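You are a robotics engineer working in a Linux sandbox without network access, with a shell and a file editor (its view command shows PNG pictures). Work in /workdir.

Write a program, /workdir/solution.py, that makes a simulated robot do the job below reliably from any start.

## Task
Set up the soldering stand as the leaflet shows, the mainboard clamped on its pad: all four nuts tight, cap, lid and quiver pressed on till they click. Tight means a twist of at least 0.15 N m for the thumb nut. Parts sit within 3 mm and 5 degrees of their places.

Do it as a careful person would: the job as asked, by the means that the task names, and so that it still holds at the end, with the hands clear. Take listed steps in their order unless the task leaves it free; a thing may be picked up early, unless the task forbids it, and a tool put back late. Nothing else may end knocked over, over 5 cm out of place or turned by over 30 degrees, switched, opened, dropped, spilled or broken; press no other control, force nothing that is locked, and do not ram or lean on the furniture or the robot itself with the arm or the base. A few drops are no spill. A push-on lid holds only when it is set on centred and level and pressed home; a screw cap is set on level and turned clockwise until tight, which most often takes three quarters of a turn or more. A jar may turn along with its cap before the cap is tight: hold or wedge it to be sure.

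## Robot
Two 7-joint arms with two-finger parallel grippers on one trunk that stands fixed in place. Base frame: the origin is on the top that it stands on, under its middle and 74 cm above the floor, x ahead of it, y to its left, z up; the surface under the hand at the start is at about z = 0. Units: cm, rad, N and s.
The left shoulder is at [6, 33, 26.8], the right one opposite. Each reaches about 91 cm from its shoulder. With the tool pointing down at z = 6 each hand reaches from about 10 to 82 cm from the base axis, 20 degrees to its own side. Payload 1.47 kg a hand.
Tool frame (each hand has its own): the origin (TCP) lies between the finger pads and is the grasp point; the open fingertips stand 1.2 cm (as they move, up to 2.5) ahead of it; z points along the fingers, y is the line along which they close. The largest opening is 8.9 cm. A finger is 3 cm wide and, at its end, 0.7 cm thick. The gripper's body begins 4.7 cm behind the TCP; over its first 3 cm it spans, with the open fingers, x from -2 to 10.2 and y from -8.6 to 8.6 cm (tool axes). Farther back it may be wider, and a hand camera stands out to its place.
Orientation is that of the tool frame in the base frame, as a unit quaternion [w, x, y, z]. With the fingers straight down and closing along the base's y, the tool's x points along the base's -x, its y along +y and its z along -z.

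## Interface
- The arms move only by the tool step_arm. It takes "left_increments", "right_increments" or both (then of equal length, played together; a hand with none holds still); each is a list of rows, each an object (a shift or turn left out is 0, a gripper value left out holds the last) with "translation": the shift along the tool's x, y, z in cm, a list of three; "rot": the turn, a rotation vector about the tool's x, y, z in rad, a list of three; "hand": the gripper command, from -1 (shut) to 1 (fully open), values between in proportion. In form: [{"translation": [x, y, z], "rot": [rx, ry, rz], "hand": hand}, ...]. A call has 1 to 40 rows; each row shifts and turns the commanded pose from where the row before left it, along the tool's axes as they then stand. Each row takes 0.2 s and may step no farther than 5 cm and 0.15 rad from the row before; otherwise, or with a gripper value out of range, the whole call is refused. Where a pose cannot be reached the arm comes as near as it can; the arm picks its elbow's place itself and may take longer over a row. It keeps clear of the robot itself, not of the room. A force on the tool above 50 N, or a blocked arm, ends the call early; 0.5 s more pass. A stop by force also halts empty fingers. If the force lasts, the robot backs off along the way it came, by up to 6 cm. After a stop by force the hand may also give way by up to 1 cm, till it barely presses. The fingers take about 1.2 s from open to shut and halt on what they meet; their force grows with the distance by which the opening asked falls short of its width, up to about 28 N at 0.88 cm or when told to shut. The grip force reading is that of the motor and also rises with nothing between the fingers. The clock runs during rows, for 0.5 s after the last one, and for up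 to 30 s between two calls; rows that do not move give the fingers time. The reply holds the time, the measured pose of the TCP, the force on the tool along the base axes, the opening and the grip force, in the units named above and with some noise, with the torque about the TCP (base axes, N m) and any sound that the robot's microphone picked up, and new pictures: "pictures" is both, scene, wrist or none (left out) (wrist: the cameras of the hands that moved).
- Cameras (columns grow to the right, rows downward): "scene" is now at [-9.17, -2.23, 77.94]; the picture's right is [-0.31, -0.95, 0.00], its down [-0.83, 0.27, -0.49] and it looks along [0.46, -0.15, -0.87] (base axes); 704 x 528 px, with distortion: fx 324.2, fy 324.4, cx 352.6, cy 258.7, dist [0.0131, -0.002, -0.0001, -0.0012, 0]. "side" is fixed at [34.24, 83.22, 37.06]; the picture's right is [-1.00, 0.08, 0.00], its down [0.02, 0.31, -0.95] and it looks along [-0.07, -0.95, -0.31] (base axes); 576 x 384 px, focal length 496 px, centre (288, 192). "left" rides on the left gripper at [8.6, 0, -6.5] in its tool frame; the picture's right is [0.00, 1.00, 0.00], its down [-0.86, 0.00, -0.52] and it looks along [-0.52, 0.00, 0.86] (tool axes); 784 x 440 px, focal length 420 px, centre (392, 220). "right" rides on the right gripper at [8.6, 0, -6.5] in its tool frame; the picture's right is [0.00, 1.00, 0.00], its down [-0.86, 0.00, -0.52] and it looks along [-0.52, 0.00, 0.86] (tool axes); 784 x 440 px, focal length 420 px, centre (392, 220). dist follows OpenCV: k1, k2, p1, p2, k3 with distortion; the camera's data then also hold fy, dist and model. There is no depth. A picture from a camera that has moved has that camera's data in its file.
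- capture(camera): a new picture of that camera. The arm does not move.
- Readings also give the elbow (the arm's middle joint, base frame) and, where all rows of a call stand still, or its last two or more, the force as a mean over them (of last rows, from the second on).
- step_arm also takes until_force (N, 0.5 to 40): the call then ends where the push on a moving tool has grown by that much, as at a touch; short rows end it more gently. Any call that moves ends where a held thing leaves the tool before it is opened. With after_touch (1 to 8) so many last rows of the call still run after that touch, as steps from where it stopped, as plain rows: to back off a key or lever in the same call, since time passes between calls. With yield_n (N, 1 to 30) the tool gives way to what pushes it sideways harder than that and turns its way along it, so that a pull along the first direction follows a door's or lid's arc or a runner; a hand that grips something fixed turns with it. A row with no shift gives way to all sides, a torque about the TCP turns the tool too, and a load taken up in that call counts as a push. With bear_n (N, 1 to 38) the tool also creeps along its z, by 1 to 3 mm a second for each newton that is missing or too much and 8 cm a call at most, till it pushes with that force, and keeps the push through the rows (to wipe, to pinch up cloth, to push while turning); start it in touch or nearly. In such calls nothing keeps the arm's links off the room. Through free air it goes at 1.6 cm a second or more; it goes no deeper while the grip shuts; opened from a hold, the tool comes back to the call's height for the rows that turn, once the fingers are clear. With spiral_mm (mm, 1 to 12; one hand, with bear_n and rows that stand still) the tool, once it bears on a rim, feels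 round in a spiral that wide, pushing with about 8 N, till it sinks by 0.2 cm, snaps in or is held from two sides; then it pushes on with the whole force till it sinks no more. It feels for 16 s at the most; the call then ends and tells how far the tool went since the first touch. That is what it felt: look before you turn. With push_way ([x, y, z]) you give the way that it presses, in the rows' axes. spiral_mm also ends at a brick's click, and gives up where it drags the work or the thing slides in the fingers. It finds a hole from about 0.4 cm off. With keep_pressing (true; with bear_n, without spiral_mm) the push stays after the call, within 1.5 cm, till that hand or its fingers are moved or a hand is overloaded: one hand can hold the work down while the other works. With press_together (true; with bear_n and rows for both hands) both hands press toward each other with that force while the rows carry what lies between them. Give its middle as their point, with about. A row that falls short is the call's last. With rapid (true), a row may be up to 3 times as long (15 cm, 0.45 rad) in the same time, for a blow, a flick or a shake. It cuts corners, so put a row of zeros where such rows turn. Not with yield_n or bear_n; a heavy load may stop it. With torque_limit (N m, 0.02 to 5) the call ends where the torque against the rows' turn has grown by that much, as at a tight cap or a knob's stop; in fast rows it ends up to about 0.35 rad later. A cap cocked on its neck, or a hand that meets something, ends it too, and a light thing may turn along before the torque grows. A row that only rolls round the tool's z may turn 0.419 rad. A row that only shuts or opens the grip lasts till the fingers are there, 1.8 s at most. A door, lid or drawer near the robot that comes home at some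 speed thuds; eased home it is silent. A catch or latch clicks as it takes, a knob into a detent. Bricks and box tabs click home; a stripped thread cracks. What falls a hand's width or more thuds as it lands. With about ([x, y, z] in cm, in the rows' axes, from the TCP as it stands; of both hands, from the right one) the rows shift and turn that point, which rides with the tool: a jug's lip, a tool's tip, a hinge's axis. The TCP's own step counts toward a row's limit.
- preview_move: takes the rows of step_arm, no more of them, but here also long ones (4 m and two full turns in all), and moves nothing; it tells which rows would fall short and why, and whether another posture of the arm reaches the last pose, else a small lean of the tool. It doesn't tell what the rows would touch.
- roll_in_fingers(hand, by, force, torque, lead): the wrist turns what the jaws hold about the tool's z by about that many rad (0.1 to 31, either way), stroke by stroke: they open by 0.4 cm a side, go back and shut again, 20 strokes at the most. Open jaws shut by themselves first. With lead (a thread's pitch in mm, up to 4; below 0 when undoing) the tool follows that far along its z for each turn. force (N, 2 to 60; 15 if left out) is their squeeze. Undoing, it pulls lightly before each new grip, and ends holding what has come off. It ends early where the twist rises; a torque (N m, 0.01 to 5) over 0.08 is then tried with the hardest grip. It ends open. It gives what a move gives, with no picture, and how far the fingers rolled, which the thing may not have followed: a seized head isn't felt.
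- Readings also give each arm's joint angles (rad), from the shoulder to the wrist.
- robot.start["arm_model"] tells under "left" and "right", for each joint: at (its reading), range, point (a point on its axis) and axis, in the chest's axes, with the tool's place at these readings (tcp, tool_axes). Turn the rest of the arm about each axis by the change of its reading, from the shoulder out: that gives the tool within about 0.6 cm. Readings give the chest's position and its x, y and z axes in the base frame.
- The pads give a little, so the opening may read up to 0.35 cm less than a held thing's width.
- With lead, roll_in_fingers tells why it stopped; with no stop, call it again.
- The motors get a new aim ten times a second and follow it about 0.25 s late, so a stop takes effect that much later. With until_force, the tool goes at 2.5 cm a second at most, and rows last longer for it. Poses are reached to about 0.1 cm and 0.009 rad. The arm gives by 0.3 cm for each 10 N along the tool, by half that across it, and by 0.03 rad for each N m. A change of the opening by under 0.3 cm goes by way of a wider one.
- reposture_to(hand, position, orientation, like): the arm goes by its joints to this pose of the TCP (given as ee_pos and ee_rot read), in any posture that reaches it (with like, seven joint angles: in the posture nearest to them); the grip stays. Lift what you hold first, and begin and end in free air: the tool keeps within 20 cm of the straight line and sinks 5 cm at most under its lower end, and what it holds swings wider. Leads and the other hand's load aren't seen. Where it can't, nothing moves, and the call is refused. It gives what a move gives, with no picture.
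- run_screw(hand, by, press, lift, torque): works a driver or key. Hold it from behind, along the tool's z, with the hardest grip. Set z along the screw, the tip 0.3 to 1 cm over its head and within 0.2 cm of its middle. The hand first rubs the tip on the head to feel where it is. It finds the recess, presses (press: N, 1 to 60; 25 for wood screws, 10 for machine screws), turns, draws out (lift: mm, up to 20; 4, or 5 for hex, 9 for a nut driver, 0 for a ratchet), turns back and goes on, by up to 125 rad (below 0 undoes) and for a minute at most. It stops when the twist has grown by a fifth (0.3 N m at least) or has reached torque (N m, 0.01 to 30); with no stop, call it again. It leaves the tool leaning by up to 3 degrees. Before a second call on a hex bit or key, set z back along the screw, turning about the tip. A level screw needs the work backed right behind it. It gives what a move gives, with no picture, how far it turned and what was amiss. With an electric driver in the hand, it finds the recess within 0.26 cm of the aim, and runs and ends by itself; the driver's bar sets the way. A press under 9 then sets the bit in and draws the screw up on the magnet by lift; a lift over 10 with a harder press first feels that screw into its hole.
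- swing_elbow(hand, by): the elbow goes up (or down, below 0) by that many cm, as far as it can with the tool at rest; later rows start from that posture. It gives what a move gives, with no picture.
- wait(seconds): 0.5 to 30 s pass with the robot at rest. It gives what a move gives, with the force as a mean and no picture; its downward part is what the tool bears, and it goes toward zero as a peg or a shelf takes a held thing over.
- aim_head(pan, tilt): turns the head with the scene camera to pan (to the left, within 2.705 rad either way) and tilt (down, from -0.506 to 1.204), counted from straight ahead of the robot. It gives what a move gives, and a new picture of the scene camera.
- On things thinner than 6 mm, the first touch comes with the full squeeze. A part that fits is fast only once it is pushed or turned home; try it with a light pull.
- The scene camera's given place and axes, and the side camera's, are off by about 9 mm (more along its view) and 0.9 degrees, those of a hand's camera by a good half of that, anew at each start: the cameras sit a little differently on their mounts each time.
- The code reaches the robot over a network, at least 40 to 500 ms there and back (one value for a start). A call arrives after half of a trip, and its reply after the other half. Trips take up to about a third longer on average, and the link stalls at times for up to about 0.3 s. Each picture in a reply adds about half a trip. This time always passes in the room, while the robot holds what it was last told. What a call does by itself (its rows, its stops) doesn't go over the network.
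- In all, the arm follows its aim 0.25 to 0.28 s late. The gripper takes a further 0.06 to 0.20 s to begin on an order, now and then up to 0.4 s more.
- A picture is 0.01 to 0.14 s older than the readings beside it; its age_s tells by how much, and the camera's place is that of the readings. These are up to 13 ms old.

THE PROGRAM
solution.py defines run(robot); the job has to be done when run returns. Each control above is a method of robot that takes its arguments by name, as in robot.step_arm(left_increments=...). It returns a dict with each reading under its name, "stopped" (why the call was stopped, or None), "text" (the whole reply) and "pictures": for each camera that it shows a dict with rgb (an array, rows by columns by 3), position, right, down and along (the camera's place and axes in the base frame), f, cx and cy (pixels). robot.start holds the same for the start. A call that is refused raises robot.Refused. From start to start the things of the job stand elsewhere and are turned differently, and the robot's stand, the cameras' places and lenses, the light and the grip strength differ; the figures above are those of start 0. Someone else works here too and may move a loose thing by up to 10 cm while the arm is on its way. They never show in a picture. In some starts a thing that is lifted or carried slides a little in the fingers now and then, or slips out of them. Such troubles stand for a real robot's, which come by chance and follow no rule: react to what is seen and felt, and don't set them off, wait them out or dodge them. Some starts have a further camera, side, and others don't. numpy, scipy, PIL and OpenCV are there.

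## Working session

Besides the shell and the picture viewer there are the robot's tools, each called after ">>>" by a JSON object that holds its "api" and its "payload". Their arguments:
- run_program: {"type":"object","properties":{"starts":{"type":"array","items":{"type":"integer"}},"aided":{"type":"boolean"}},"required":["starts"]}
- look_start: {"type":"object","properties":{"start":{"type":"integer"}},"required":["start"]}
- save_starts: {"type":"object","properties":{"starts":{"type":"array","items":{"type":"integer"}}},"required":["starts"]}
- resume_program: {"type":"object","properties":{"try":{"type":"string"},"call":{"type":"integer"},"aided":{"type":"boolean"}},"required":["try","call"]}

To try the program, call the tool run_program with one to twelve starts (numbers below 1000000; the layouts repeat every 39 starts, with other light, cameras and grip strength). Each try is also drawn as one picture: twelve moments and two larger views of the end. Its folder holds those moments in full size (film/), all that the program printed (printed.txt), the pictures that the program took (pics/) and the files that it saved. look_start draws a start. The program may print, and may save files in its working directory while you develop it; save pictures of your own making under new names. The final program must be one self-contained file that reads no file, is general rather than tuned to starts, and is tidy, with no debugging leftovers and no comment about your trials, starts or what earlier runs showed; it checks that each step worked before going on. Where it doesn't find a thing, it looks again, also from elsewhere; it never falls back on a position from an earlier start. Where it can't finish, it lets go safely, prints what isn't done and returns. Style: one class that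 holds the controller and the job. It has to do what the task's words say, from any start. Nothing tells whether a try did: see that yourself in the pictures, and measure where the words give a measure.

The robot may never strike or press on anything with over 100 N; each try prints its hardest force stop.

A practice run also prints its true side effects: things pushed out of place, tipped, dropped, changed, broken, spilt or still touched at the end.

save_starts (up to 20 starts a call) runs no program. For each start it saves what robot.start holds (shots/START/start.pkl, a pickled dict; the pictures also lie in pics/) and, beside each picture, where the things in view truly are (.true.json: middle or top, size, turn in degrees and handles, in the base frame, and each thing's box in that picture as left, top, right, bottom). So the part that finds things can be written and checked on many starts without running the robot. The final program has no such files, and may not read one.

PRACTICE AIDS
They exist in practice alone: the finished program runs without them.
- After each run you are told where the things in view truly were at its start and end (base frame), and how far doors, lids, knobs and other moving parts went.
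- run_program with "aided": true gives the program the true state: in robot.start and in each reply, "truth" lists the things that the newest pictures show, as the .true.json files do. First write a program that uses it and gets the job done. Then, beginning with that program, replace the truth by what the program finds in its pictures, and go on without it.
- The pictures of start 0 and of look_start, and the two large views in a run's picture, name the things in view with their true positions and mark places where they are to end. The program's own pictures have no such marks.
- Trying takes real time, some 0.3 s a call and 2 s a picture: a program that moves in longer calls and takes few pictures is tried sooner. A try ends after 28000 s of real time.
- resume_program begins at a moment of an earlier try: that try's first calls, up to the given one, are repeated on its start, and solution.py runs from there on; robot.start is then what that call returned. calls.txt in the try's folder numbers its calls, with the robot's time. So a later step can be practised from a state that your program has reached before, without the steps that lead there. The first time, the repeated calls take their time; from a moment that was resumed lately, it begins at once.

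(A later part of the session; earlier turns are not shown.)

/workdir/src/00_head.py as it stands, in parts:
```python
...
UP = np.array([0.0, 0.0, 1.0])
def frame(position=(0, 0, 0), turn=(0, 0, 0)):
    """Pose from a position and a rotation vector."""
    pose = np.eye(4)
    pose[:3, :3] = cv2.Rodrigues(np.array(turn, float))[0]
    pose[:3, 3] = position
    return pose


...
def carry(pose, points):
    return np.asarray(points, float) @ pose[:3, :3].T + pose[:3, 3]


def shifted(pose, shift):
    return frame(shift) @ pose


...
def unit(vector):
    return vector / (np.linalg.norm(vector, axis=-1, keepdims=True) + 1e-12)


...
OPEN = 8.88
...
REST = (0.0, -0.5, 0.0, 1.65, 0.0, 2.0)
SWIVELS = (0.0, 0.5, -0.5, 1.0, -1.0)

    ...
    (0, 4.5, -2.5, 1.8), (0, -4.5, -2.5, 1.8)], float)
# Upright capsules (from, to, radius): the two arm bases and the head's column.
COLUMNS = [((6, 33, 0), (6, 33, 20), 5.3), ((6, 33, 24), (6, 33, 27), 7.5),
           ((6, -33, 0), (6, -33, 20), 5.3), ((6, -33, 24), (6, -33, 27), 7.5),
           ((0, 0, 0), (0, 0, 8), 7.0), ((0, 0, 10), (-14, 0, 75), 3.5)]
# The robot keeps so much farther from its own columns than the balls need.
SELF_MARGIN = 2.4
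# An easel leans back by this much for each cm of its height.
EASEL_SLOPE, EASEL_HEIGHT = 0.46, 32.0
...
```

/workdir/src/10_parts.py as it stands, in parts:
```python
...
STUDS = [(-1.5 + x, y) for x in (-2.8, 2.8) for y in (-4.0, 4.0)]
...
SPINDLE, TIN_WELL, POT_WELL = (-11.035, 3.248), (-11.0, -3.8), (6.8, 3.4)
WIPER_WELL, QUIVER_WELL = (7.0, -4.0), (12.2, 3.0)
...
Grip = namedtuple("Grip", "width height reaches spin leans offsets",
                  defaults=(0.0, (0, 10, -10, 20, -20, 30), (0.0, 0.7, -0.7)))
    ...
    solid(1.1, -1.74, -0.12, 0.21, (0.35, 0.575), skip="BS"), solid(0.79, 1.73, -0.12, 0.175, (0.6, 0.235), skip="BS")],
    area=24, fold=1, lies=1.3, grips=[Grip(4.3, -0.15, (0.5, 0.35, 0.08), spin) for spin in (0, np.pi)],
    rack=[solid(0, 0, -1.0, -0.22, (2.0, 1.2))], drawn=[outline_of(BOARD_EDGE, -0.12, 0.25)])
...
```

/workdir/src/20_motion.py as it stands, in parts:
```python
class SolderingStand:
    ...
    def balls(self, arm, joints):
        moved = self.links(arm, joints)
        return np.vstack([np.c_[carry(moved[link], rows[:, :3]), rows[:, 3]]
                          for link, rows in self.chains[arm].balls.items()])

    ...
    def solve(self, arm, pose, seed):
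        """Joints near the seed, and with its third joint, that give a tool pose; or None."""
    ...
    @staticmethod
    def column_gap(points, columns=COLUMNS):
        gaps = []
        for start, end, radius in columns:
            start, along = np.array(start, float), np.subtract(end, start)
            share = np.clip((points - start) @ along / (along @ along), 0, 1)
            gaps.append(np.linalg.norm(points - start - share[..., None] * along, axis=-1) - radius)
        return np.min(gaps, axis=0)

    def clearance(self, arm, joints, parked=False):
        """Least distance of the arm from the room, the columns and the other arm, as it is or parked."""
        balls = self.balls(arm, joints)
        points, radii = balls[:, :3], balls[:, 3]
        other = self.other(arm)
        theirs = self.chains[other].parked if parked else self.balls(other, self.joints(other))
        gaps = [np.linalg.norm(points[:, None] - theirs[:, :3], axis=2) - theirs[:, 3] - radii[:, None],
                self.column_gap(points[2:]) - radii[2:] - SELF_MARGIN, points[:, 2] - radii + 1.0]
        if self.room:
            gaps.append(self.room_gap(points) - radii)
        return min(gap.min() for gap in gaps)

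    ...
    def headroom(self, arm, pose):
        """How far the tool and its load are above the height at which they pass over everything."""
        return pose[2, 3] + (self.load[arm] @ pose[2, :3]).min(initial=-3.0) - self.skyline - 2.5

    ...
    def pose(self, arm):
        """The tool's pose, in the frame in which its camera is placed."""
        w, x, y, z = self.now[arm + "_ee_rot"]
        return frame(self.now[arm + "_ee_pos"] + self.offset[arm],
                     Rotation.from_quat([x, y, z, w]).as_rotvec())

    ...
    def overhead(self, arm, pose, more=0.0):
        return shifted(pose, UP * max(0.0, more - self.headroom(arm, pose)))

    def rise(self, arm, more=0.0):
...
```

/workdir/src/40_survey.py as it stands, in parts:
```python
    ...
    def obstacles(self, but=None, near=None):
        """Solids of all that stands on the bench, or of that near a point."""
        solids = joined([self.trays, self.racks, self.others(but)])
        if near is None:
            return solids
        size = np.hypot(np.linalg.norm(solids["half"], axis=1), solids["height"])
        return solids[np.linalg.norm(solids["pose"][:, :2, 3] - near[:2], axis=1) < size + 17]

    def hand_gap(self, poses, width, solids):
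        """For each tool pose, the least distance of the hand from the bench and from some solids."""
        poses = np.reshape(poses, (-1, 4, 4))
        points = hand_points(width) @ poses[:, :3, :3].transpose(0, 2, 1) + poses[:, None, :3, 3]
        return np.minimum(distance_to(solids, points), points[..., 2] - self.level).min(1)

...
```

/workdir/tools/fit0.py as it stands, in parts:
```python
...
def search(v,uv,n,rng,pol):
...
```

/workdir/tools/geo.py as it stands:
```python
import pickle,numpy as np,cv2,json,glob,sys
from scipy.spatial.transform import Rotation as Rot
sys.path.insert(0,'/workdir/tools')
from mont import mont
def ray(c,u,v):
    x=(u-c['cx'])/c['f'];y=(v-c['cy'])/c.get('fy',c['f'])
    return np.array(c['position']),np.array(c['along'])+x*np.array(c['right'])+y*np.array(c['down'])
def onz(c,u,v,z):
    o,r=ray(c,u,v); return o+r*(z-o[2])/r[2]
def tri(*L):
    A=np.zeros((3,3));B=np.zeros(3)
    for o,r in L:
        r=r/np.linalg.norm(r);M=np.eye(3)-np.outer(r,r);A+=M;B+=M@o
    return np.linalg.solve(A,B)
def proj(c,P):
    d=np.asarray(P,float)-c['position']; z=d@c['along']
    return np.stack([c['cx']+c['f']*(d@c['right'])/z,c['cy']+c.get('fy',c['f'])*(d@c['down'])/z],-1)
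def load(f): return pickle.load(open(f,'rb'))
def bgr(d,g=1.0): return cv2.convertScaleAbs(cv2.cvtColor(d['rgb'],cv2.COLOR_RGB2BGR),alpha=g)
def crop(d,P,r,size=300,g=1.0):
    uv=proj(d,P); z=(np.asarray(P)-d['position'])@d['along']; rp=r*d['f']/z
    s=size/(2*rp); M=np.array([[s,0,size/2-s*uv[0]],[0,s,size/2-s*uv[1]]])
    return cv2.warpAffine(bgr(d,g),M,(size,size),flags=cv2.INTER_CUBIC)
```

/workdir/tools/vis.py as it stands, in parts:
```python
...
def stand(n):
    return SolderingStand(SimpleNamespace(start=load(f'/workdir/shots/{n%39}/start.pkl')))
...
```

```bash
cd /workdir
cat > tools/t_prev.py <<'E'
from vis import *
import re,pickle
def data():
  out=[]
  for n in (1,2,4,5):
    s=stand(n);o=pickle.load(open(f'/workdir/runs/012_start{n}/prev.pkl','rb'))
    for x in o:
        m=re.search(r'\(row (\d+): ([^;]*); short by ([\d.]+)',x['text'])
        k=int(m[1]) if m else 40;why=m[2] if m else 'free';sh=float(m[3]) if m else 0
        if k<=1: 
            dist=None
        else: dist=.55*(k-1)-sh if m else .55*38
        p=x['p1'] if dist is None else shifted(x['p1'],-x['u']*dist)
        q=x['q']
        for a in np.linspace(0,1,6)[1:]:
            pp=shifted(x['p1'],-x['u']*(dist or 0)*a);q2=s.solve('right',pp,q)
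            if q2 is None: break
            q=q2
        out.append(dict(x,s=s,k=k,why=why,p=p,qq=q,ok=q2 is not None,dist=dist))
  return out
if __name__=='__main__':
  D=data();pickle.dump([{k:v for k,v in d.items() if k!='s'} for d in D],open('/tmp/prevD.pkl','wb'))
  for d in D:
    s=d['s'];b=s.balls('right',d['qq'])
    G=np.array([s.column_gap(b[2:,:3],[c])-b[2:,3] for c in COLUMNS]);ci,bi=np.unravel_index(G.argmin(),G.shape)
    th=s.balls('left',d['other']);g2=(np.linalg.norm(b[:,None,:3]-th[:,:3],axis=2)-th[:,3]-b[:,3:]).min()
    print(d['c'][:2],f"{d['d']:5.2f} y{np.degrees(d['yaw']):4.0f} z{d['z']:4.1f} l{d['lean']:5.2f} k{d['k']:2d} R{np.linalg.norm(d['p'][:2,3]-d['c'][:2]):5.1f} gap{G.min():5.1f} col{ci} ball{bi+2:2d} arm{g2:5.1f}",d['why'][-12:],'' if d['ok'] else 'IK')
E
cd tools; python3 t_prev.py > /tmp/prev.txt; awk 'NR<=96' /tmp/prev.txt | sed 's/\[ *//;s/\]//' | cut -c1-90
```

```text
0. 0.  0.00 y   0 z 2.5 l 0.00 k26 R 12.9 gap -4.9 col4 ball15 arm 24.1 robot's body 
0. 0.  0.00 y   0 z 2.5 l-0.35 k19 R 16.6 gap -3.4 col4 ball15 arm 23.2 robot's body 
0. 0.  0.00 y   0 z 2.5 l 0.45 k36 R  7.2 gap -4.3 col4 ball15 arm 26.3 robot's body 
0. 0.  0.00 y   0 z13.0 l 0.00 k32 R  9.6 gap -3.0 col5 ball15 arm 21.5 robot's body 
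0. 0.  0.00 y   0 z13.0 l-0.35 k25 R 13.1 gap -2.0 col5 ball15 arm 20.6 robot's body 
0. 0.  0.00 y   0 z13.0 l 0.45 k40 R  5.1 gap -2.9 col5 ball15 arm 23.7 free 
0. 0.  0.00 y  45 z 2.5 l 0.00 k32 R  9.3 gap -2.8 col4 ball11 arm 23.0 robot's body 
0. 0.  0.00 y  45 z 2.5 l-0.35 k30 R 10.5 gap -3.9 col4 ball11 arm 28.2 robot's body 
0. 0.  0.00 y  45 z 2.5 l 0.45 k32 R  9.2 gap -1.3 col4 ball15 arm 20.2 robot's body 
0. 0.  0.00 y  45 z13.0 l 0.00 k40 R  5.1 gap -0.9 col5 ball17 arm 20.6 free 
0. 0.  0.00 y  45 z13.0 l-0.35 k37 R  6.6 gap -2.0 col5 ball11 arm 25.7 robot's body 
0. 0.  0.00 y  45 z13.0 l 0.45 k40 R  5.1 gap -0.4 col5 ball15 arm 15.7 free 
0. 0.  0.00 y  90 z 2.5 l 0.00 k28 R 11.9 gap -3.7 col4 ball11 arm 23.8 robot's body 
0. 0.  0.00 y  90 z 2.5 l-0.35 k28 R 11.6 gap -3.7 col4 ball11 arm 26.6 robot's body 
0. 0.  0.00 y  90 z 2.5 l 0.45 k29 R 11.2 gap  1.7 col4 ball11 arm 18.1 robot's body IK
0. 0.  0.00 y  90 z13.0 l 0.00 k35 R  7.9 gap  1.1 col5 ball11 arm 22.1 robot's body IK
0. 0.  0.00 y  90 z13.0 l-0.35 k36 R  7.4 gap -2.3 col5 ball11 arm 28.4 robot's body 
0. 0.  0.00 y  90 z13.0 l 0.45 k36 R  7.1 gap  3.8 col4 ball17 arm 14.0 robot's body IK
0. 0.  0.00 y 135 z 2.5 l 0.00 k32 R  9.6 gap -2.6 col4 ball11 arm 23.1 robot's body 
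0. 0.  0.00 y 135 z 2.5 l-0.35 k32 R  9.6 gap -0.8 col4 ball17 arm 29.2 robot's body 
0. 0.  0.00 y 135 z 2.5 l 0.45 k29 R 11.0 gap -4.0 col4 ball11 arm 16.0 robot's body 
0. 0.  0.00 y 135 z13.0 l 0.00 k40 R  5.1 gap -0.9 col5 ball17 arm 20.6 free 
0. 0.  0.00 y 135 z13.0 l-0.35 k40 R  5.1 gap -0.2 col4 ball17 arm 27.2 free 
0. 0.  0.00 y 135 z13.0 l 0.45 k38 R  6.3 gap -4.4 col5 ball 6 arm 12.9 robot's body 
0. 0.  0.00 y 180 z 2.5 l 0.00 k36 R  7.2 gap -3.0 col4 ball10 arm 22.6 robot's body 
0. 0.  0.00 y 180 z 2.5 l-0.35 k40 R  5.1 gap -2.4 col4 ball10 arm 24.7 free 
0. 0.  0.00 y 180 z 2.5 l 0.45 k26 R 13.0 gap -3.5 col5 ball 7 arm 22.7 robot's body 
0. 0.  0.00 y 180 z13.0 l 0.00 k40 R  5.1 gap  0.1 col5 ball10 arm 20.6 free 
0. 0.  0.00 y 180 z13.0 l-0.35 k40 R  5.1 gap  1.7 col4 ball18 arm 22.8 free 
0. 0.  0.00 y 180 z13.0 l 0.45 k30 R 10.4 gap -3.9 col5 ball 7 arm 20.3 robot's body 
0. 0.  0.00 y 225 z 2.5 l 0.00 k32 R  9.3 gap -2.8 col4 ball12 arm 23.0 robot's body 
0. 0.  0.00 y 225 z 2.5 l-0.35 k32 R  9.4 gap -1.0 col4 ball18 arm 20.5 robot's body 
0. 0.  0.00 y 225 z 2.5 l 0.45 k30 R 10.7 gap -4.2 col4 ball12 arm 29.8 robot's body 
0. 0.  0.00 y 225 z13.0 l 0.00 k40 R  5.1 gap -0.9 col5 ball18 arm 20.6 free 
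0. 0.  0.00 y 225 z13.0 l-0.35 k40 R  5.1 gap -0.2 col4 ball18 arm 16.4 free 
0. 0.  0.00 y 225 z13.0 l 0.45 k38 R  6.4 gap -2.7 col5 ball12 arm 24.5 robot's body 
0. 0.  0.00 y 270 z 2.5 l 0.00 k28 R 11.9 gap -3.7 col4 ball12 arm 23.8 robot's body 
0. 0.  0.00 y 270 z 2.5 l-0.35 k28 R 11.5 gap -3.8 col4 ball12 arm 16.9 robot's body 
0. 0.  0.00 y 270 z 2.5 l 0.45 k29 R 11.2 gap -3.8 col4 ball12 arm 25.0 robot's body 
0. 0.  0.00 y 270 z13.0 l 0.00 k35 R  7.9 gap -2.4 col5 ball12 arm 21.1 robot's body 
0. 0.  0.00 y 270 z13.0 l-0.35 k36 R  7.2 gap -2.5 col5 ball12 arm 12.9 robot's body 
0. 0.  0.00 y 270 z13.0 l 0.45 k36 R  7.1 gap -2.2 col5 ball12 arm 22.6 robot's body 
0. 0.  0.00 y 315 z 2.5 l 0.00 k32 R  9.4 gap -2.7 col4 ball12 arm 23.1 robot's body 
0. 0.  0.00 y 315 z 2.5 l-0.35 k30 R 10.6 gap -3.8 col4 ball12 arm 17.2 robot's body 
0. 0.  0.00 y 315 z 2.5 l 0.45 k32 R  9.4 gap -1.2 col4 ball15 arm 29.3 robot's body 
0. 0.  0.00 y 315 z13.0 l 0.00 k40 R  5.1 gap -0.9 col5 ball18 arm 20.6 free 
0. 0.  0.00 y 315 z13.0 l-0.35 k37 R  6.6 gap -2.7 col5 ball 6 arm 14.4 robot's body 
0. 0.  0.00 y 315 z13.0 l 0.45 k40 R  5.1 gap -0.4 col5 ball15 arm 23.2 free 
6. 33. -1.30 y   0 z 2.5 l 0.00 k18 R 17.1 gap  0.8 col0 ball15 arm  9.4 robot's body 
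6. 33. -1.30 y   0 z 2.5 l-0.35 k 3 R 25.8 gap  1.1 col4 ball12 arm 10.4 he other arm 
6. 33. -1.30 y   0 z 2.5 l 0.45 k27 R 12.4 gap -0.1 col0 ball15 arm 14.7 robot's body 
6. 33. -1.30 y   0 z13.0 l 0.00 k11 R 21.1 gap  3.1 col1 ball15 arm 10.5 he other arm 
6. 33. -1.30 y   0 z13.0 l-0.35 k 8 R 22.4 gap  3.7 col1 ball 7 arm  3.9 he other arm 
6. 33. -1.30 y   0 z13.0 l 0.45 k14 R 19.1 gap  2.8 col5 ball 6 arm 12.3 he other arm 
6. 33. -1.30 y  45 z 2.5 l 0.00 k19 R 16.7 gap  3.7 col1 ball 7 arm  9.0 he other arm 
6. 33. -1.30 y  45 z 2.5 l-0.35 k 8 R 22.7 gap  0.4 col4 ball12 arm  9.2 he other arm 
6. 33. -1.30 y  45 z 2.5 l 0.45 k28 R 11.7 gap  1.3 col0 ball15 arm 13.1 robot's body 
6. 33. -1.30 y  45 z13.0 l 0.00 k16 R 18.1 gap  4.1 col1 ball15 arm  7.7 he other arm 
6. 33. -1.30 y  45 z13.0 l-0.35 k10 R 21.9 gap  3.6 col5 ball 6 arm  4.8 he other arm 
6. 33. -1.30 y  45 z13.0 l 0.45 k16 R 18.6 gap  5.6 col1 ball15 arm 12.3 he other arm 
6. 33. -1.30 y  90 z 2.5 l 0.00 k19 R 16.8 gap  2.8 col0 ball11 arm  9.1 he other arm 
6. 33. -1.30 y  90 z 2.5 l-0.35 k 1 R 26.0 gap -3.6 col4 ball15 arm 17.4 robot's body 
6. 33. -1.30 y  90 z 2.5 l 0.45 k21 R 15.9 gap  2.2 col0 ball11 arm 12.5 robot's body 
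6. 33. -1.30 y  90 z13.0 l 0.00 k17 R 17.6 gap  2.5 col1 ball11 arm  7.1 he other arm 
6. 33. -1.30 y  90 z13.0 l-0.35 k17 R 17.9 gap  1.6 col5 ball 6 arm  6.9 he other arm 
6. 33. -1.30 y  90 z13.0 l 0.45 k23 R 14.7 gap  0.5 col1 ball11 arm 10.1 he other arm 
6. 33. -1.30 y 135 z 2.5 l 0.00 k19 R 16.8 gap  1.8 col4 ball15 arm  9.1 he other arm 
6. 33. -1.30 y 135 z 2.5 l-0.35 k29 R 11.2 gap  2.3 col0 ball17 arm  9.4 he other arm 
6. 33. -1.30 y 135 z 2.5 l 0.45 k20 R 16.2 gap -1.5 col1 ball 7 arm  6.8 he other arm 
6. 33. -1.30 y 135 z13.0 l 0.00 k17 R 17.6 gap  4.9 col1 ball11 arm  7.1 he other arm 
6. 33. -1.30 y 135 z13.0 l-0.35 k22 R 15.0 gap  2.8 col5 ball 6 arm  9.8 he other arm 
6. 33. -1.30 y 135 z13.0 l 0.45 k14 R 19.4 gap  3.1 col1 ball 7 arm  6.0 he other arm 
6. 33. -1.30 y 180 z 2.5 l 0.00 k19 R 16.8 gap  3.8 col1 ball 7 arm  9.1 he other arm 
6. 33. -1.30 y 180 z 2.5 l-0.35 k33 R  8.9 gap  2.7 col0 ball10 arm 10.1 he other arm 
6. 33. -1.30 y 180 z 2.5 l 0.45 k 1 R 26.0 gap  1.3 col4 ball11 arm  9.3 he other arm 
6. 33. -1.30 y 180 z13.0 l 0.00 k15 R 18.7 gap  6.7 col5 ball 6 arm  8.2 he other arm 
6. 33. -1.30 y 180 z13.0 l-0.35 k22 R 14.9 gap  3.9 col5 ball 6 arm 12.7 he other arm 
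6. 33. -1.30 y 180 z13.0 l 0.45 k 4 R 25.1 gap  3.6 col1 ball 7 arm  4.4 he other arm 
6. 33. -1.30 y 225 z 2.5 l 0.00 k19 R 16.8 gap  3.8 col1 ball 7 arm  9.1 he other arm 
6. 33. -1.30 y 225 z 2.5 l-0.35 k28 R 11.7 gap  2.8 col0 ball18 arm 12.2 robot's body 
6. 33. -1.30 y 225 z 2.5 l 0.45 k 7 R 23.5 gap -0.1 col4 ball11 arm  9.2 he other arm 
6. 33. -1.30 y 225 z13.0 l 0.00 k16 R 18.3 gap  5.5 col1 ball12 arm  7.9 he other arm 
6. 33. -1.30 y 225 z13.0 l-0.35 k22 R 14.9 gap  4.5 col1 ball12 arm 12.3 he other arm 
6. 33. -1.30 y 225 z13.0 l 0.45 k 7 R 23.4 gap  2.4 col5 ball 5 arm  5.0 he other arm 
6. 33. -1.30 y 270 z 2.5 l 0.00 k19 R 16.7 gap  2.7 col0 ball12 arm  9.0 he other arm 
6. 33. -1.30 y 270 z 2.5 l-0.35 k20 R 15.9 gap  2.2 col0 ball12 arm 11.8 robot's body 
6. 33. -1.30 y 270 z 2.5 l 0.45 k22 R 14.9 gap  1.3 col5 ball 5 arm  8.8 robot's body 
6. 33. -1.30 y 270 z13.0 l 0.00 k17 R 17.6 gap  2.5 col1 ball12 arm  7.1 he other arm 
6. 33. -1.30 y 270 z13.0 l-0.35 k22 R 14.9 gap  0.5 col1 ball12 arm  8.7 he other arm 
6. 33. -1.30 y 270 z13.0 l 0.45 k17 R 17.9 gap  0.3 col5 ball 6 arm  7.5 he other arm 
6. 33. -1.30 y 315 z 2.5 l 0.00 k19 R 16.8 gap  3.8 col1 ball 7 arm  9.1 he other arm 
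6. 33. -1.30 y 315 z 2.5 l-0.35 k17 R 17.8 gap  0.3 col1 ball 7 arm  8.4 he other arm 
6. 33. -1.30 y 315 z 2.5 l 0.45 k30 R 10.9 gap  0.5 col0 ball15 arm 11.1 robot's body 
6. 33. -1.30 y 315 z13.0 l 0.00 k17 R 17.6 gap  3.6 col1 ball15 arm  7.1 he other arm 
6. 33. -1.30 y 315 z13.0 l-0.35 k13 R 20.1 gap  4.6 col1 ball 8 arm  6.7 he other arm 
6. 33. -1.30 y 315 z13.0 l 0.45 k23 R 14.4 gap  1.6 col1 ball15 arm 10.8 he other arm 
```

```bash
cd /workdir; awk 'NR>96' /tmp/prev.txt | sed 's/\[ *//;s/\]//' | grep -v ' k 1 ' | cut -c1-90 | awk 'NR%2==0'
```

```text
6. 33. -0.60 y   0 z 2.5 l-0.35 k10 R 21.4 gap  0.0 col1 ball 7 arm  8.8 robot's body 
6. 33. -0.60 y   0 z13.0 l 0.00 k18 R 17.0 gap -0.7 col1 ball15 arm  9.1 he other arm 
6. 33. -0.60 y   0 z13.0 l 0.45 k23 R 14.5 gap -0.2 col1 ball15 arm 10.7 he other arm 
6. 33. -0.60 y  45 z 2.5 l-0.35 k13 R 19.8 gap  2.1 col1 ball 7 arm  9.5 he other arm 
6. 33. -0.60 y  45 z13.0 l 0.00 k21 R 15.6 gap  2.0 col1 ball15 arm  7.7 he other arm 
6. 33. -0.60 y  45 z13.0 l 0.45 k24 R 13.7 gap  1.0 col1 ball15 arm 10.9 he other arm 
6. 33. -0.60 y  90 z 2.5 l-0.35 k20 R 16.1 gap  2.4 col0 ball11 arm 11.8 robot's body 
6. 33. -0.60 y  90 z13.0 l 0.00 k21 R 15.5 gap  0.6 col1 ball11 arm  7.6 he other arm 
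6. 33. -0.60 y  90 z13.0 l 0.45 k22 R 15.1 gap  0.9 col1 ball11 arm  8.7 he other arm 
6. 33. -0.60 y 135 z 2.5 l-0.35 k28 R 11.8 gap  2.9 col0 ball17 arm 12.8 robot's body 
6. 33. -0.60 y 135 z13.0 l 0.00 k26 R 12.8 gap  0.8 col1 ball11 arm  5.0 he other arm 
6. 33. -0.60 y 135 z13.0 l 0.45 k23 R 14.4 gap -1.4 col1 ball 8 arm  0.2 he other arm 
6. 33. -0.60 y 180 z 2.5 l-0.35 k32 R  9.4 gap  3.3 col0 ball10 arm 10.8 robot's body 
6. 33. -0.60 y 180 z13.0 l 0.00 k24 R 13.7 gap  2.0 col1 ball 9 arm  5.9 he other arm 
6. 33. -0.60 y 180 z13.0 l 0.45 k14 R 19.3 gap -1.2 col1 ball 7 arm  1.2 he other arm 
6. 33. -0.60 y 225 z 2.5 l-0.35 k27 R 12.5 gap  3.5 col0 ball12 arm 11.6 robot's body 
6. 33. -0.60 y 225 z13.0 l 0.00 k25 R 13.4 gap  1.3 col1 ball12 arm  5.5 he other arm 
6. 33. -0.60 y 225 z13.0 l 0.45 k16 R 18.4 gap  2.3 col1 ball 8 arm  3.7 he other arm 
6. 33. -0.60 y 270 z 2.5 l-0.35 k19 R 16.9 gap  3.1 col0 ball12 arm 10.9 robot's body 
6. 33. -0.60 y 270 z13.0 l 0.00 k21 R 15.5 gap  0.6 col1 ball12 arm  7.6 he other arm 
6. 33. -0.60 y 270 z13.0 l 0.45 k22 R 15.1 gap  0.9 col1 ball12 arm  8.5 he other arm 
6. 33. -0.60 y 315 z 2.5 l-0.35 k22 R 15.0 gap -2.5 col1 ball 6 arm  4.8 he other arm 
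6. 33. -0.60 y 315 z13.0 l 0.00 k25 R 13.1 gap  0.0 col1 ball16 arm  5.2 he other arm 
6. 33. -0.60 y 315 z13.0 l 0.45 k29 R 11.1 gap -1.5 col1 ball15 arm 10.1 he other arm 
6. -33.  0.00 y   0 z 2.5 l 0.45 k21 R 15.6 gap  7.4 col3 ball15 arm 37.2 robot's body IK
6. -33.  0.00 y   0 z13.0 l-0.35 k 2 R 26.0 gap  7.4 col3 ball15 arm 37.2 robot's body IK
6. -33.  0.00 y  45 z 2.5 l 0.00 k14 R 19.4 gap  0.8 col3 ball 6 arm 47.6 robot's body IK
6. -33.  0.00 y  45 z 2.5 l 0.45 k27 R 12.2 gap  2.0 col3 ball 6 arm 48.5 robot's body IK
6. -33.  0.00 y  45 z13.0 l-0.35 k15 R 19.0 gap  8.0 col3 ball 6 arm 47.2 he shoulder) IK
6. -33.  0.00 y  90 z 2.5 l 0.00 k17 R 17.8 gap  1.8 col3 ball 6 arm 47.8 robot's body IK
6. -33.  0.00 y  90 z 2.5 l 0.45 k19 R 16.7 gap  1.9 col3 ball 6 arm 48.6 robot's body IK
6. -33.  0.00 y  90 z13.0 l-0.35 k21 R 15.4 gap  1.0 col3 ball 6 arm 40.0 robot's body IK
6. -33.  0.00 y 135 z 2.5 l 0.00 k17 R 17.8 gap  1.8 col3 ball 6 arm 47.8 robot's body IK
6. -33.  0.00 y 135 z 2.5 l 0.45 k 9 R 22.3 gap  0.9 col3 ball 6 arm 47.8 he shoulder) IK
6. -33.  0.00 y 135 z13.0 l-0.35 k27 R 12.0 gap  1.5 col3 ball 6 arm 42.1 robot's body 
6. -33.  0.00 y 180 z 2.5 l 0.00 k17 R 17.8 gap  1.8 col3 ball 6 arm 47.9 robot's body IK
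6. -33.  0.00 y 180 z 2.5 l 0.45 k 8 R 22.9 gap  8.0 col3 ball 6 arm 47.8 robot's body IK
6. -33.  0.00 y 180 z13.0 l-0.35 k34 R  8.5 gap  2.8 col3 ball 6 arm 48.7 robot's body IK
6. -33.  0.00 y 225 z 2.5 l 0.00 k17 R 17.8 gap  1.8 col3 ball 6 arm 47.9 robot's body IK
6. -33.  0.00 y 225 z 2.5 l 0.45 k 9 R 22.2 gap  0.8 col3 ball 6 arm 47.8 he shoulder) IK
6. -33.  0.00 y 225 z13.0 l-0.35 k28 R 11.8 gap  1.3 col3 ball 6 arm 49.9 robot's body 
6. -33.  0.00 y 270 z 2.5 l 0.00 k17 R 17.8 gap  1.8 col3 ball 6 arm 48.1 robot's body IK
6. -33.  0.00 y 270 z 2.5 l 0.45 k18 R 17.3 gap  2.2 col3 ball 6 arm 47.4 robot's body IK
6. -33.  0.00 y 270 z13.0 l-0.35 k21 R 15.4 gap  1.0 col3 ball 6 arm 48.2 robot's body IK
6. -33.  0.00 y 315 z 2.5 l 0.00 k17 R 17.8 gap  1.8 col3 ball 6 arm 47.9 robot's body IK
6. -33.  0.00 y 315 z 2.5 l 0.45 k27 R 12.5 gap  2.3 col3 ball 6 arm 47.1 robot's body IK
6. -33.  0.00 y 315 z13.0 l-0.35 k20 R 16.2 gap  7.9 col3 ball 6 arm 47.9 he shoulder) IK
6. -33.  1.10 y   0 z 2.5 l 0.00 k11 R 21.0 gap  0.9 col3 ball 6 arm 36.7 robot's body IK
6. -33.  1.10 y   0 z13.0 l 0.00 k18 R 17.1 gap  1.1 col3 ball15 arm 38.4 robot's body IK
6. -33.  1.10 y  45 z 2.5 l 0.00 k13 R 19.8 gap  0.9 col3 ball 6 arm 36.3 robot's body IK
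6. -33.  1.10 y  45 z 2.5 l 0.45 k29 R 11.1 gap  1.2 col3 ball 6 arm 33.4 he shoulder) IK
6. -33.  1.10 y  45 z13.0 l-0.35 k15 R 19.1 gap  8.0 col3 ball 6 arm 33.6 he shoulder) IK
6. -33.  1.10 y  90 z 2.5 l 0.00 k17 R 17.7 gap  1.8 col3 ball 6 arm 35.8 robot's body IK
6. -33.  1.10 y  90 z 2.5 l 0.45 k22 R 14.9 gap  0.8 col3 ball 6 arm 33.4 robot's body IK
6. -33.  1.10 y  90 z13.0 l-0.35 k21 R 15.4 gap  1.1 col3 ball 6 arm 43.0 robot's body IK
6. -33.  1.10 y 135 z 2.5 l 0.00 k17 R 17.7 gap  1.8 col3 ball 6 arm 35.8 robot's body IK
6. -33.  1.10 y 135 z 2.5 l 0.45 k 9 R 22.4 gap  0.9 col3 ball 6 arm 36.8 he shoulder) IK
6. -33.  1.10 y 135 z13.0 l-0.35 k29 R 11.3 gap  1.0 col3 ball 6 arm 43.8 robot's body 
6. -33.  1.10 y 180 z 2.5 l 0.00 k17 R 17.7 gap  1.8 col3 ball 6 arm 35.8 robot's body IK
6. -33.  1.10 y 180 z 2.5 l 0.45 k 8 R 23.0 gap  8.0 col3 ball 6 arm 33.6 robot's body IK
6. -33.  1.10 y 180 z13.0 l-0.35 k34 R  8.6 gap  2.8 col3 ball 6 arm 37.4 robot's body IK
6. -33.  1.10 y 225 z 2.5 l 0.00 k17 R 17.7 gap  1.8 col3 ball 6 arm 35.8 robot's body IK
6. -33.  1.10 y 225 z 2.5 l 0.45 k 9 R 22.2 gap  0.8 col3 ball 6 arm 39.5 he shoulder) IK
6. -33.  1.10 y 225 z13.0 l-0.35 k29 R 10.9 gap  0.8 col3 ball 6 arm 36.3 robot's body 
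6. -33.  1.10 y 270 z 2.5 l 0.00 k17 R 17.7 gap  1.8 col3 ball 6 arm 35.8 robot's body IK
6. -33.  1.10 y 270 z 2.5 l 0.45 k20 R 16.2 gap  1.6 col3 ball 6 arm 43.1 robot's body IK
6. -33.  1.10 y 270 z13.0 l-0.35 k21 R 15.4 gap  1.0 col3 ball 6 arm 34.3 robot's body IK
6. -33.  1.10 y 315 z 2.5 l 0.00 k17 R 17.7 gap  1.8 col3 ball 6 arm 35.8 robot's body IK
6. -33.  1.10 y 315 z 2.5 l 0.45 k27 R 12.1 gap  2.0 col3 ball 6 arm 42.1 robot's body IK
6. -33.  1.10 y 315 z13.0 l-0.35 k20 R 16.2 gap  7.9 col3 ball 6 arm 33.2 he shoulder) IK
0. 0. -0.60 y   0 z 2.5 l 0.00 k25 R 13.2 gap -4.7 col4 ball15 arm 30.4 robot's body 
0. 0. -0.60 y   0 z 2.5 l 0.45 k36 R  7.4 gap -4.2 col4 ball15 arm 32.4 robot's body 
0. 0. -0.60 y   0 z13.0 l-0.35 k25 R 13.5 gap -1.8 col5 ball15 arm 23.4 robot's body 
0. 0. -0.60 y  45 z 2.5 l 0.00 k32 R  9.3 gap -2.8 col4 ball11 arm 27.6 robot's body 
0. 0. -0.60 y  45 z 2.5 l 0.45 k33 R  9.3 gap -1.3 col4 ball15 arm 29.6 robot's body 
0. 0. -0.60 y  45 z13.0 l-0.35 k37 R  6.7 gap  6.3 col3 ball 6 arm 38.9 robot's body IK
0. 0. -0.60 y  90 z 2.5 l 0.00 k22 R 14.9 gap  1.7 col3 ball 6 arm 36.8 robot's body IK
0. 0. -0.60 y  90 z13.0 l 0.00 k34 R  8.2 gap  5.4 col3 ball 6 arm 33.5 robot's body IK
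0. 0. -0.60 y 135 z 2.5 l 0.00 k32 R  9.6 gap -2.6 col4 ball11 arm 27.8 robot's body 
0. 0. -0.60 y 135 z 2.5 l 0.45 k29 R 11.0 gap -1.3 col4 ball11 arm 21.7 robot's body IK
0. 0. -0.60 y 135 z13.0 l-0.35 k39 R  5.5 gap  6.2 col3 ball 6 arm 39.4 robot's body IK
0. 0. -0.60 y 180 z 2.5 l 0.00 k36 R  7.4 gap -2.9 col4 ball10 arm 26.3 robot's body 
0. 0. -0.60 y 180 z 2.5 l 0.45 k25 R 13.3 gap -3.5 col5 ball 7 arm 24.2 robot's body 
0. 0. -0.60 y 180 z13.0 l-0.35 k40 R  5.1 gap  1.7 col4 ball17 arm 28.4 free 
0. 0. -0.60 y 225 z 2.5 l 0.00 k32 R  9.4 gap -2.7 col4 ball12 arm 27.7 robot's body 
0. 0. -0.60 y 225 z 2.5 l 0.45 k30 R 10.8 gap  6.4 col3 ball 6 arm 38.9 robot's body IK
0. 0. -0.60 y 225 z13.0 l-0.35 k40 R  5.1 gap -0.2 col4 ball18 arm 23.7 free 
0. 0. -0.60 y 270 z 2.5 l 0.00 k28 R 12.0 gap -3.7 col4 ball12 arm 29.5 robot's body 
0. 0. -0.60 y 270 z13.0 l 0.00 k34 R  8.2 gap -2.3 col5 ball12 arm 25.5 robot's body 
0. 0. -0.60 y 315 z 2.5 l 0.00 k32 R  9.6 gap -2.6 col4 ball12 arm 27.8 robot's body 
0. 0. -0.60 y 315 z 2.5 l 0.45 k32 R  9.4 gap  6.3 col3 ball 6 arm 36.4 robot's body IK
0. 0. -0.60 y 315 z13.0 l-0.35 k37 R  6.9 gap -2.7 col5 ball12 arm 16.3 robot's body 
```

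```bash
cd /workdir; cp -r src /tmp/src_ctx4; python3 - <<'E'
import re
def sub(f,a,b):
    t=open(f).read();assert t.count(a)==1,(f,a,t.count(a));open(f,'w').write(t.replace(a,b))
sub('src/00_head.py','''# Upright capsules (from, to, radius): the two arm bases and the head's column.
COLUMNS = [((6, 33, 0), (6, 33, 20), 5.3), ((6, 33, 24), (6, 33, 27), 7.5),
           ((6, -33, 0), (6, -33, 20), 5.3), ((6, -33, 24), (6, -33, 27), 7.5),
           ((0, 0, 0), (0, 0, 8), 7.0), ((0, 0, 10), (-14, 0, 75), 3.5)]
# The robot keeps so much farther from its own columns than the balls need.
SELF_MARGIN = 2.4
''','''# Capsules (from, to, radius): the foot and shoulder of each arm, and the head's column.
COLUMNS = np.array([(6, 33, 0, 6, 33, 20, 5.3), (6, 33, 24, 6, 33, 27, 7.5),
                    (6, -33, 0, 6, -33, 20, 5.3), (6, -33, 24, 6, -33, 27, 7.5),
                    (0, 0, 0, 0, 0, 8, 7.0), (0, 0, 10, -14, 0, 75, 3.5)])
# The robot keeps each arm so much farther from these than the balls need.
SELF_MARGINS = dict(left=(2.6, -1.0, 2.6, 3.0, 0.0, 0.0), right=(2.6, 3.0, 2.6, -1.0, 0.0, 0.0))
''')
sub('src/00_head.py','SWIVELS = (0.0, 0.5, -0.5, 1.0, -1.0)','SWIVELS = (0.0, 0.5, -0.5, 1.0, -1.0, 1.5, -1.5)')
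sub('src/20_motion.py','''    def column_gap(points, columns=COLUMNS):
        gaps = []
        for start, end, radius in columns:
            start, along = np.array(start, float), np.subtract(end, start)
            share = np.clip((points - start) @ along / (along @ along), 0, 1)
            gaps.append(np.linalg.norm(points - start - share[..., None] * along, axis=-1) - radius)
        return np.min(gaps, axis=0)
''','''    def column_gap(points, margins=0.0):
        off, along = points[..., None, :] - COLUMNS[:, :3], COLUMNS[:, 3:6] - COLUMNS[:, :3]
        share = np.clip((off * along).sum(-1) / (along ** 2).sum(1), 0, 1)
        return (np.linalg.norm(off - share[..., None] * along, axis=-1) - COLUMNS[:, 6] - margins).min(-1)
''')
sub('src/20_motion.py','self.column_gap(points[2:]) - radii[2:] - SELF_MARGIN,','self.column_gap(points[2:], SELF_MARGINS[arm]) - radii[2:],')
sub('src/20_motion.py','''        return shifted(pose, UP * max(0.0, more - self.headroom(arm, pose)))
''','''        """Where the tool passes over everything: straight above a pose, or slanting off a column near it."""
        lift = max(0.0, more - self.headroom(arm, pose))
        offs = pose[:2, 3] - COLUMNS[:, :2]
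        off = offs[np.linalg.norm(offs, axis=1).argmin()]
        way = lift * UP + np.r_[unit(off) * np.clip(21 - np.linalg.norm(off), 0, lift), 0]
        if way[:2].any() and self.hand_gap([shifted(pose, share * way) for share in (0.2, 0.4, 0.6)], OPEN * 0.7,
                                           self.obstacles(near=pose[:3, 3])).min() < 1.5:
            way = lift * UP
        return shifted(pose, way)
''')
sub('src/10_parts.py','grips=[Grip(4.3, -0.15, (0.5, 0.35, 0.08), spin) for spin in (0, np.pi)],','grips=[Grip(4.3, -0.15, (0.5, 0.35, -0.02), spin, (0, 10, -10, 20, -20, 30, -30, 40), (0.0, 0.7, -0.7, 1.2, -1.2))\n                                     for spin in (0, np.pi)],')
E
./mk.sh ex4.py; cd tools; (timeout 550 python3 t_plan.py 28 27 20 8 13 15 > /tmp/p1.txt 2>&1 &) ; timeout 550 python3 t_plan.py 21 7 30 25 29 32 > /tmp/p2.txt 2>&1; sleep 20; cat /tmp/p1.txt /tmp/p2.txt
```

```text
28 [ 23. -23.] -90 107s 
   pad@[37. 19.] t0 l c1.8 sl[10, 10] 0s
   spacer@[40. -4.] t0 r c4.8 sl[40, 40] DETOUR off[-1.5  0.   2.6] to[ 48. -64.] tilt0 9s
   spacer@[24. -5.] t88 l c3.9 sl[68, 10] DETOUR off[-0.9  0.   2.7] to[48. 15.] tilt10 5s
   spacer@[48. 15.] t0 l c1.5 sl[10, 10] 9s
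   spacer@[20.  6.] t88 l c4.3 sl[68, 20] 0s
   nut@[  2. -11.] t0 l c1.0 sl[10, 10] DETOUR off[0.1 0.  2.9] to[48. 15.] tilt0 9s
   nut@[48. 15.] t0 l c0.0 sl[0, 0] DETOUR off[0.  0.  2.7] to[48. 15.] tilt0 3s
   nut@[48. 15.] t0 l c0.0 sl[0, 0] DETOUR off[0.  0.  2.7] to[48. 15.] tilt0 3s
   nut@[10. 20.] t17 r c2.0 sl[13, 10] DETOUR off[1.  0.  2.9] to[ -6. -67.] tilt0 10s
   tin@[  4. -18.] t90 NONE 30s
   wiper@[ 36. -15.] t0 NONE 5s
   quiver@[  6. -17.] t0 l c2.2 sl[30, 30] DETOUR off[-1.6  0.   4.3] to[ -8. -19.] tilt0 13s
   quiver@[ -8. -19.] t0 l c2.6 sl[10, 10] 3s
   iron@[ 24. -61.] t90 r c2.0 sl[48, 17] 0s
27 [34.  7.] -90 12s 
   mainboard@[22. 36.] t0 l c2.8 sl[20, 20] 2s
   nut@[53. 36.] t39 l c1.7 sl[39, 0] DETOUR off[-1.1  0.   2.7] to[36. 54.] tilt0 3s
   iron@[ 33. -27.] t90 r c3.3 sl[15, 50] 1s
20 [ 28. -37.] -90 91s 
   pad@[19.  3.] t0 r c1.7 sl[10, 10] 0s
   spacer@[ 15. -33.] t0 r c3.1 sl[30, 30] DETOUR off[1.4 0.  2.7] to[53.  1.] tilt0 37s
   spacer@[ 16. -39.] t0 r c2.6 sl[30, 30] DETOUR off[1.4 0.  2.7] to[  0. -69.] tilt0 32s
   spacer@[ 24. -13.] t83 NONE 5s
   nut@[ 39. -25.] t17 l c2.4 sl[17, 0] 1s
   nut@[40.  7.] t18 r c1.6 sl[18, 0] 1s
   nut@[51. -7.] t0 r c0.0 sl[0, 0] DETOUR off[0.  0.  2.7] to[ -1. -69.] tilt0 2s
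   nut@[ -1. -69.] t0 r c0.0 sl[0, 0] DETOUR off[0.  0.  2.7] to[ -1. -69.] tilt0 1s
   nut@[ -1. -69.] t0 r c0.0 sl[0, 0] DETOUR off[0.  0.  2.7] to[ -1. -69.] tilt0 2s
   iron@[ 17. -76.] t90 r c2.0 sl[48, 17] 0s
8 [ 36. -26.] -87 10s 
   nut@[ 20. -34.] t28 r c2.2 sl[19, 10] DETOUR off[0.6 0.  3.1] to[ 15. -68.] tilt0 5s
   quiver@[ 23. -35.] t0 r c1.7 sl[20, 20] 2s
   iron@[ 33. -62.] t90 r c1.9 sl[48, 17] 0s
13 [33. -2.] -90 38s 
   spacer@[52. 23.] t87 l c5.3 sl[3, 70] DETOUR off[-1.7  0.   2.4] to[57. 37.] tilt20 2s
   nut@[15. 35.] t0 r c5.1 sl[70, 70] DETOUR off[-1.9  0.   2.1] to[ 55. -40.] tilt0 19s
   tin@[ 22. -31.] t0 l c1.3 sl[0, 0] 11s
   quiver@[ 60. -28.] t0 r c2.8 sl[20, 20] 2s
   iron@[ 30. -40.] t90 l c5.0 sl[21, 50] 1s
21 [32.  8.] 91 37s 
   pad@[21. 45.] t0 l c1.7 sl[10, 10] 0s
   spacer@[ 5. 19.] t0 r c1.4 sl[10, 10] 9s
   spacer@[21. 37.] t0 l c2.3 sl[20, 20] 9s
   quiver@[ 18. -27.] t80 NONE 17s
   iron@[ 31. -29.] t90 l c3.9 sl[15, 51] 1s
7 [ 29. -22.] 0 41s 
   nut@[55. -3.] t0 r c1.5 sl[10, 10] DETOUR off[1.2 0.  2.6] to[ 22. -72.] tilt0 10s
   nut@[ 22. -72.] t0 r c0.0 sl[0, 0] DETOUR off[0.  0.  2.7] to[ 22. -72.] tilt0 2s
   nut@[ 22. -72.] t0 r c0.0 sl[0, 0] DETOUR off[0.  0.  2.7] to[ 22. -72.] tilt0 2s
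   tin@[ 31. -69.] t0 r c2.2 sl[20, 20] 8s
   cap@[ 49. -51.] t0 r c1.6 sl[10, 10] 1s
   lid@[ 15. -44.] t0 r c2.2 sl[20, 20] 6s
   iron@[ 32. -62.] t90 r c2.3 sl[30, 35] 0s
30 [27. -7.] -90 39s 
   nut@[ 7. 20.] t0 r c2.0 sl[20, 20] DETOUR off[0.3 0.  3.1] to[ 44. -55.] tilt0 15s
   tin@[41.  6.] t87 l c2.7 sl[17, 70] DETOUR off[-1.9  0.   2.2] to[55. 17.] tilt0 5s
   reel@[ 18. -39.] t0 r c1.9 sl[20, 20] 8s
   cap@[ 17. -32.] t0 l c3.9 sl[20, 20] 3s
   iron@[ 29. -42.] t90 r c3.9 sl[21, 50] 1s
25 [29. -6.] 10 59s 
   spacer@[14. 22.] t0 r c1.4 sl[10, 10] 6s
   nut@[ 5. 20.] t0 r c1.9 sl[10, 10] DETOUR off[-0.6  0.   3.1] to[ 40. -52.] tilt0 15s
   nut@[29. 11.] t40 l c1.6 sl[20, 20] DETOUR off[-0.3  0.   2.9] to[23.  6.] tilt0 12s
   reel@[ 17. -28.] t0 l c2.5 sl[20, 20] 8s
   wiper@[ 55. -35.] t0 r c1.7 sl[10, 10] 1s
   quiver@[ 17. -38.] t0 r c2.0 sl[30, 30] DETOUR off[ 1.6 -0.   4.3] to[ 54. -53.] tilt0 12s
   iron@[ 29. -42.] t90 r c3.9 sl[21, 50] 1s
29 [28.  6.] -90 29s 
   pad@[23. 41.] t0 l c1.7 sl[10, 10] 0s
   nut@[14. 26.] t0 r c2.2 sl[20, 20] DETOUR off[0.3 0.  3.1] to[ 58. -32.] tilt0 25s
   wiper@[ 18. -24.] t0 l c1.7 sl[10, 10] 1s
   iron@[ 35. -27.] t90 r c3.3 sl[15, 50] 1s
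32 [ 33. -32.] -90 33s 
   spacer@[51.  3.] t87 l c6.2 sl[15, 70] DETOUR off[-1.3  0.   2.4] to[34. 11.] tilt20 2s
   spacer@[ 32. -15.] t89 r c4.1 sl[71, 10] DETOUR off[-0.9  0.   2.7] to[ 11. -69.] tilt10 4s
   nut@[ 16. -24.] t0 l c1.4 sl[10, 10] DETOUR off[0.1 0.  2.9] to[34. 11.] tilt0 17s
   tin@[ 15. -51.] t89 r c2.5 sl[69, 20] DETOUR off[0.4 0.  2.9] to[ 10. -69.] tilt0 2s
   quiver@[ 19. -30.] t0 r c2.9 sl[20, 20] 3s
   iron@[ 30. -66.] t90 r c2.0 sl[48, 17] 0s
```

```bash
cd /workdir/tools; cat > t_bases.py <<'E'
from vis import *
for n in range(39):
    T={}
    for f in glob.glob(f'/workdir/shots/{n}/pics/*.true.json'):
        j=json.load(open(f))
        for t in (j if isinstance(j,list) else j.get('things',[])): T[t['name']]=t
    if n==0: print(list(T.values())[0],list(T))
    b=[t for k,t in T.items() if 'base' in k][0]
    c=b.get('middle') or b.get('top');yaw=np.radians(b['turn']) if 'turn' in b else np.radians([v for k,v in b.items() if 'turn' in k or 'yaw' in k][0])
    P=frame((c[0],c[1],0),UP*yaw);R=lambda p:min(np.linalg.norm(carry(P,(*p,0))[:2]-q) for q in ((6,33),(6,-33)))
    near=[(k[:9],round(min(np.linalg.norm(np.subtract((t.get('middle') or t.get('top'))[:2],q)) for q in ((6,33),(6,-33))))) for k,t in T.items()]
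    print(n,np.round(c[:2]),round(np.degrees(yaw)),'stud',round(min(map(R,STUDS)),1),'spin',round(R(SPINDLE)),'tin',round(R(TIN_WELL)),'pot',round(R(POT_WELL)),'wip',round(R(WIPER_WELL)),'quiv',round(R(QUIVER_WELL)),[x for x in near if x[1]<15])
E
python3 t_bases.py
```

```text
{'name': 'soldering stand base', 'centre': [33.3, -17.0, 2.4], 'size': [29.0, 14.0, 4.8], 'yaw': -90.0, 'tilt': 0, 'foot_top_z': [0.0, 4.8], 'box': [0, 0, 352, 26]} ['soldering stand base', 'small heat pad', 'customer mainboard', 'black spacer', 'clamp bar', 'large solder reel', 'sealed rosin tin', 'brass wool pot', 'tip wiper', 'cordless iron', 'thumb nut']Traceback (most recent call last):
  File "/workdir/tools/t_bases.py", line 10, in <module>
    P=frame((c[0],c[1],0),UP*yaw);R=lambda p:min(np.linalg.norm(carry(P,(*p,0))[:2]-q) for q in ((6,33),(6,-33)))
             ~^^^
TypeError: 'NoneType' object is not subscriptable
```

```bash
cd /workdir/tools; sed -i "s/b.get('middle') or b.get('top')/b['centre']/; s/(t.get('middle') or t.get('top'))/t['centre']/; s/    if n==0: print.*//" t_bases.py; python3 t_bases.py
```

```text
0 [ 33. -17.] -90 stud 27.5 spin 41 tin 36 pot 32 wip 25 quiv 31 [('tip wiper', 13)]
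1 [33. -2.] -90 stud 37.7 spin 39 tin 34 pot 39 wip 33 quiv 36 [('black spa', 13), ('sealed ro', 11)]
2 [ 28. -17.] -90 stud 23.5 spin 37 tin 33 pot 27 wip 20 quiv 26 [('small hea', 14), ('tip wiper', 12)]
3 [33. -2.] -90 stud 37.7 spin 39 tin 34 pot 39 wip 33 quiv 36 []
4 [ 30. -27.] -95 stud 20.3 spin 32 tin 27 pot 27 wip 19 quiv 27 []
5 [32. -2.] -88 stud 37.4 spin 38 tin 33 pot 39 wip 33 quiv 35 []
6 [ 33. -22.] -90 stud 25.2 spin 38 tin 32 pot 31 wip 24 quiv 30 [('brass woo', 12)]
7 [ 30. -22.] 0 stud 20.3 spin 19 tin 14 pot 33 wip 31 quiv 38 []
8 [ 36. -26.] -86 stud 26.6 spin 37 tin 31 pot 34 wip 26 quiv 34 []
9 [28. -7.] -90 stud 30.7 spin 39 tin 34 pot 32 wip 26 quiv 29 [('black spa', 14)]
10 [33.  8.] -90 stud 31.2 spin 34 tin 27 pot 44 wip 40 quiv 42 []
11 [32.  8.] -89 stud 30.2 spin 32 tin 26 pot 43 wip 39 quiv 41 []
12 [ 34. -28.] -90 stud 24.0 spin 35 tin 29 pot 31 wip 24 quiv 31 [('tip wiper', 13)]
13 [33. -2.] -90 stud 37.7 spin 39 tin 34 pot 39 wip 33 quiv 36 []
14 [33. -2.] -90 stud 37.7 spin 39 tin 34 pot 39 wip 33 quiv 36 []
15 [32.  9.] -88 stud 29.6 spin 32 tin 25 pot 43 wip 38 quiv 42 []
16 [36. -2.] -92 stud 39.7 spin 41 tin 35 pot 41 wip 35 quiv 38 []
17 [33. -2.] -90 stud 37.7 spin 39 tin 34 pot 39 wip 33 quiv 36 [('small hea', 12)]
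18 [ 22. -16.] -88 stud 19.6 spin 34 tin 30 pot 22 wip 16 quiv 20 [('black spa', 14), ('sealed ro', 11)]
19 [ 32. -12.] -85 stud 29.1 spin 43 tin 38 pot 33 wip 26 quiv 31 [('brass woo', 13)]
20 [ 28. -37.] -90 stud 18.3 spin 26 tin 20 pot 28 wip 21 quiv 30 [('black spa', 9)]
21 [32.  8.] 91 stud 32.2 spin 38 tin 42 pot 29 wip 35 quiv 26 []
22 [33.  8.] -90 stud 31.2 spin 34 tin 27 pot 44 wip 40 quiv 42 []
23 [25. -2.] 178 stud 32.9 spin 41 tin 44 pot 31 wip 33 quiv 30 []
24 [24. -0.] 1 stud 31.6 spin 31 tin 29 pot 38 wip 38 quiv 42 []
25 [29. -6.] 10 stud 29.5 spin 30 tin 25 pot 43 wip 39 quiv 47 [('large sol', 12)]
26 [ 33. -12.] -90 stud 30.5 spin 44 tin 40 pot 34 wip 27 quiv 32 [('tip wiper', 13)]
27 [34.  8.] -90 stud 32.0 spin 34 tin 28 pot 45 wip 40 quiv 42 []
28 [ 23. -22.] -90 stud 16.5 spin 30 tin 26 pot 21 wip 14 quiv 20 []
29 [28.  6.] -89 stud 28.9 spin 30 tin 24 pot 41 wip 37 quiv 37 [('tip wiper', 14)]
30 [28. -7.] -90 stud 30.7 spin 39 tin 34 pot 32 wip 26 quiv 29 [('large sol', 14), ('thumb nut', 12)]
31 [33.  8.] -90 stud 31.2 spin 34 tin 27 pot 44 wip 40 quiv 42 []
32 [ 33. -32.] -90 stud 23.3 spin 33 tin 26 pot 31 wip 24 quiv 32 [('thumb nut', 14)]
33 [ 33. -11.] -89 stud 30.7 spin 44 tin 40 pot 34 wip 27 quiv 32 []
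34 [33. -3.] -91 stud 36.4 spin 40 tin 34 pot 38 wip 32 quiv 34 [('black spa', 11)]
35 [ 33. -12.] -90 stud 30.5 spin 44 tin 40 pot 34 wip 27 quiv 32 []
36 [33.  8.] -90 stud 31.2 spin 34 tin 27 pot 44 wip 40 quiv 42 []
37 [34.  8.] -89 stud 31.8 spin 34 tin 28 pot 45 wip 40 quiv 43 []
38 [ 33. -17.] -90 stud 27.5 spin 41 tin 36 pot 32 wip 25 quiv 31 [('brass woo', 13)]
```

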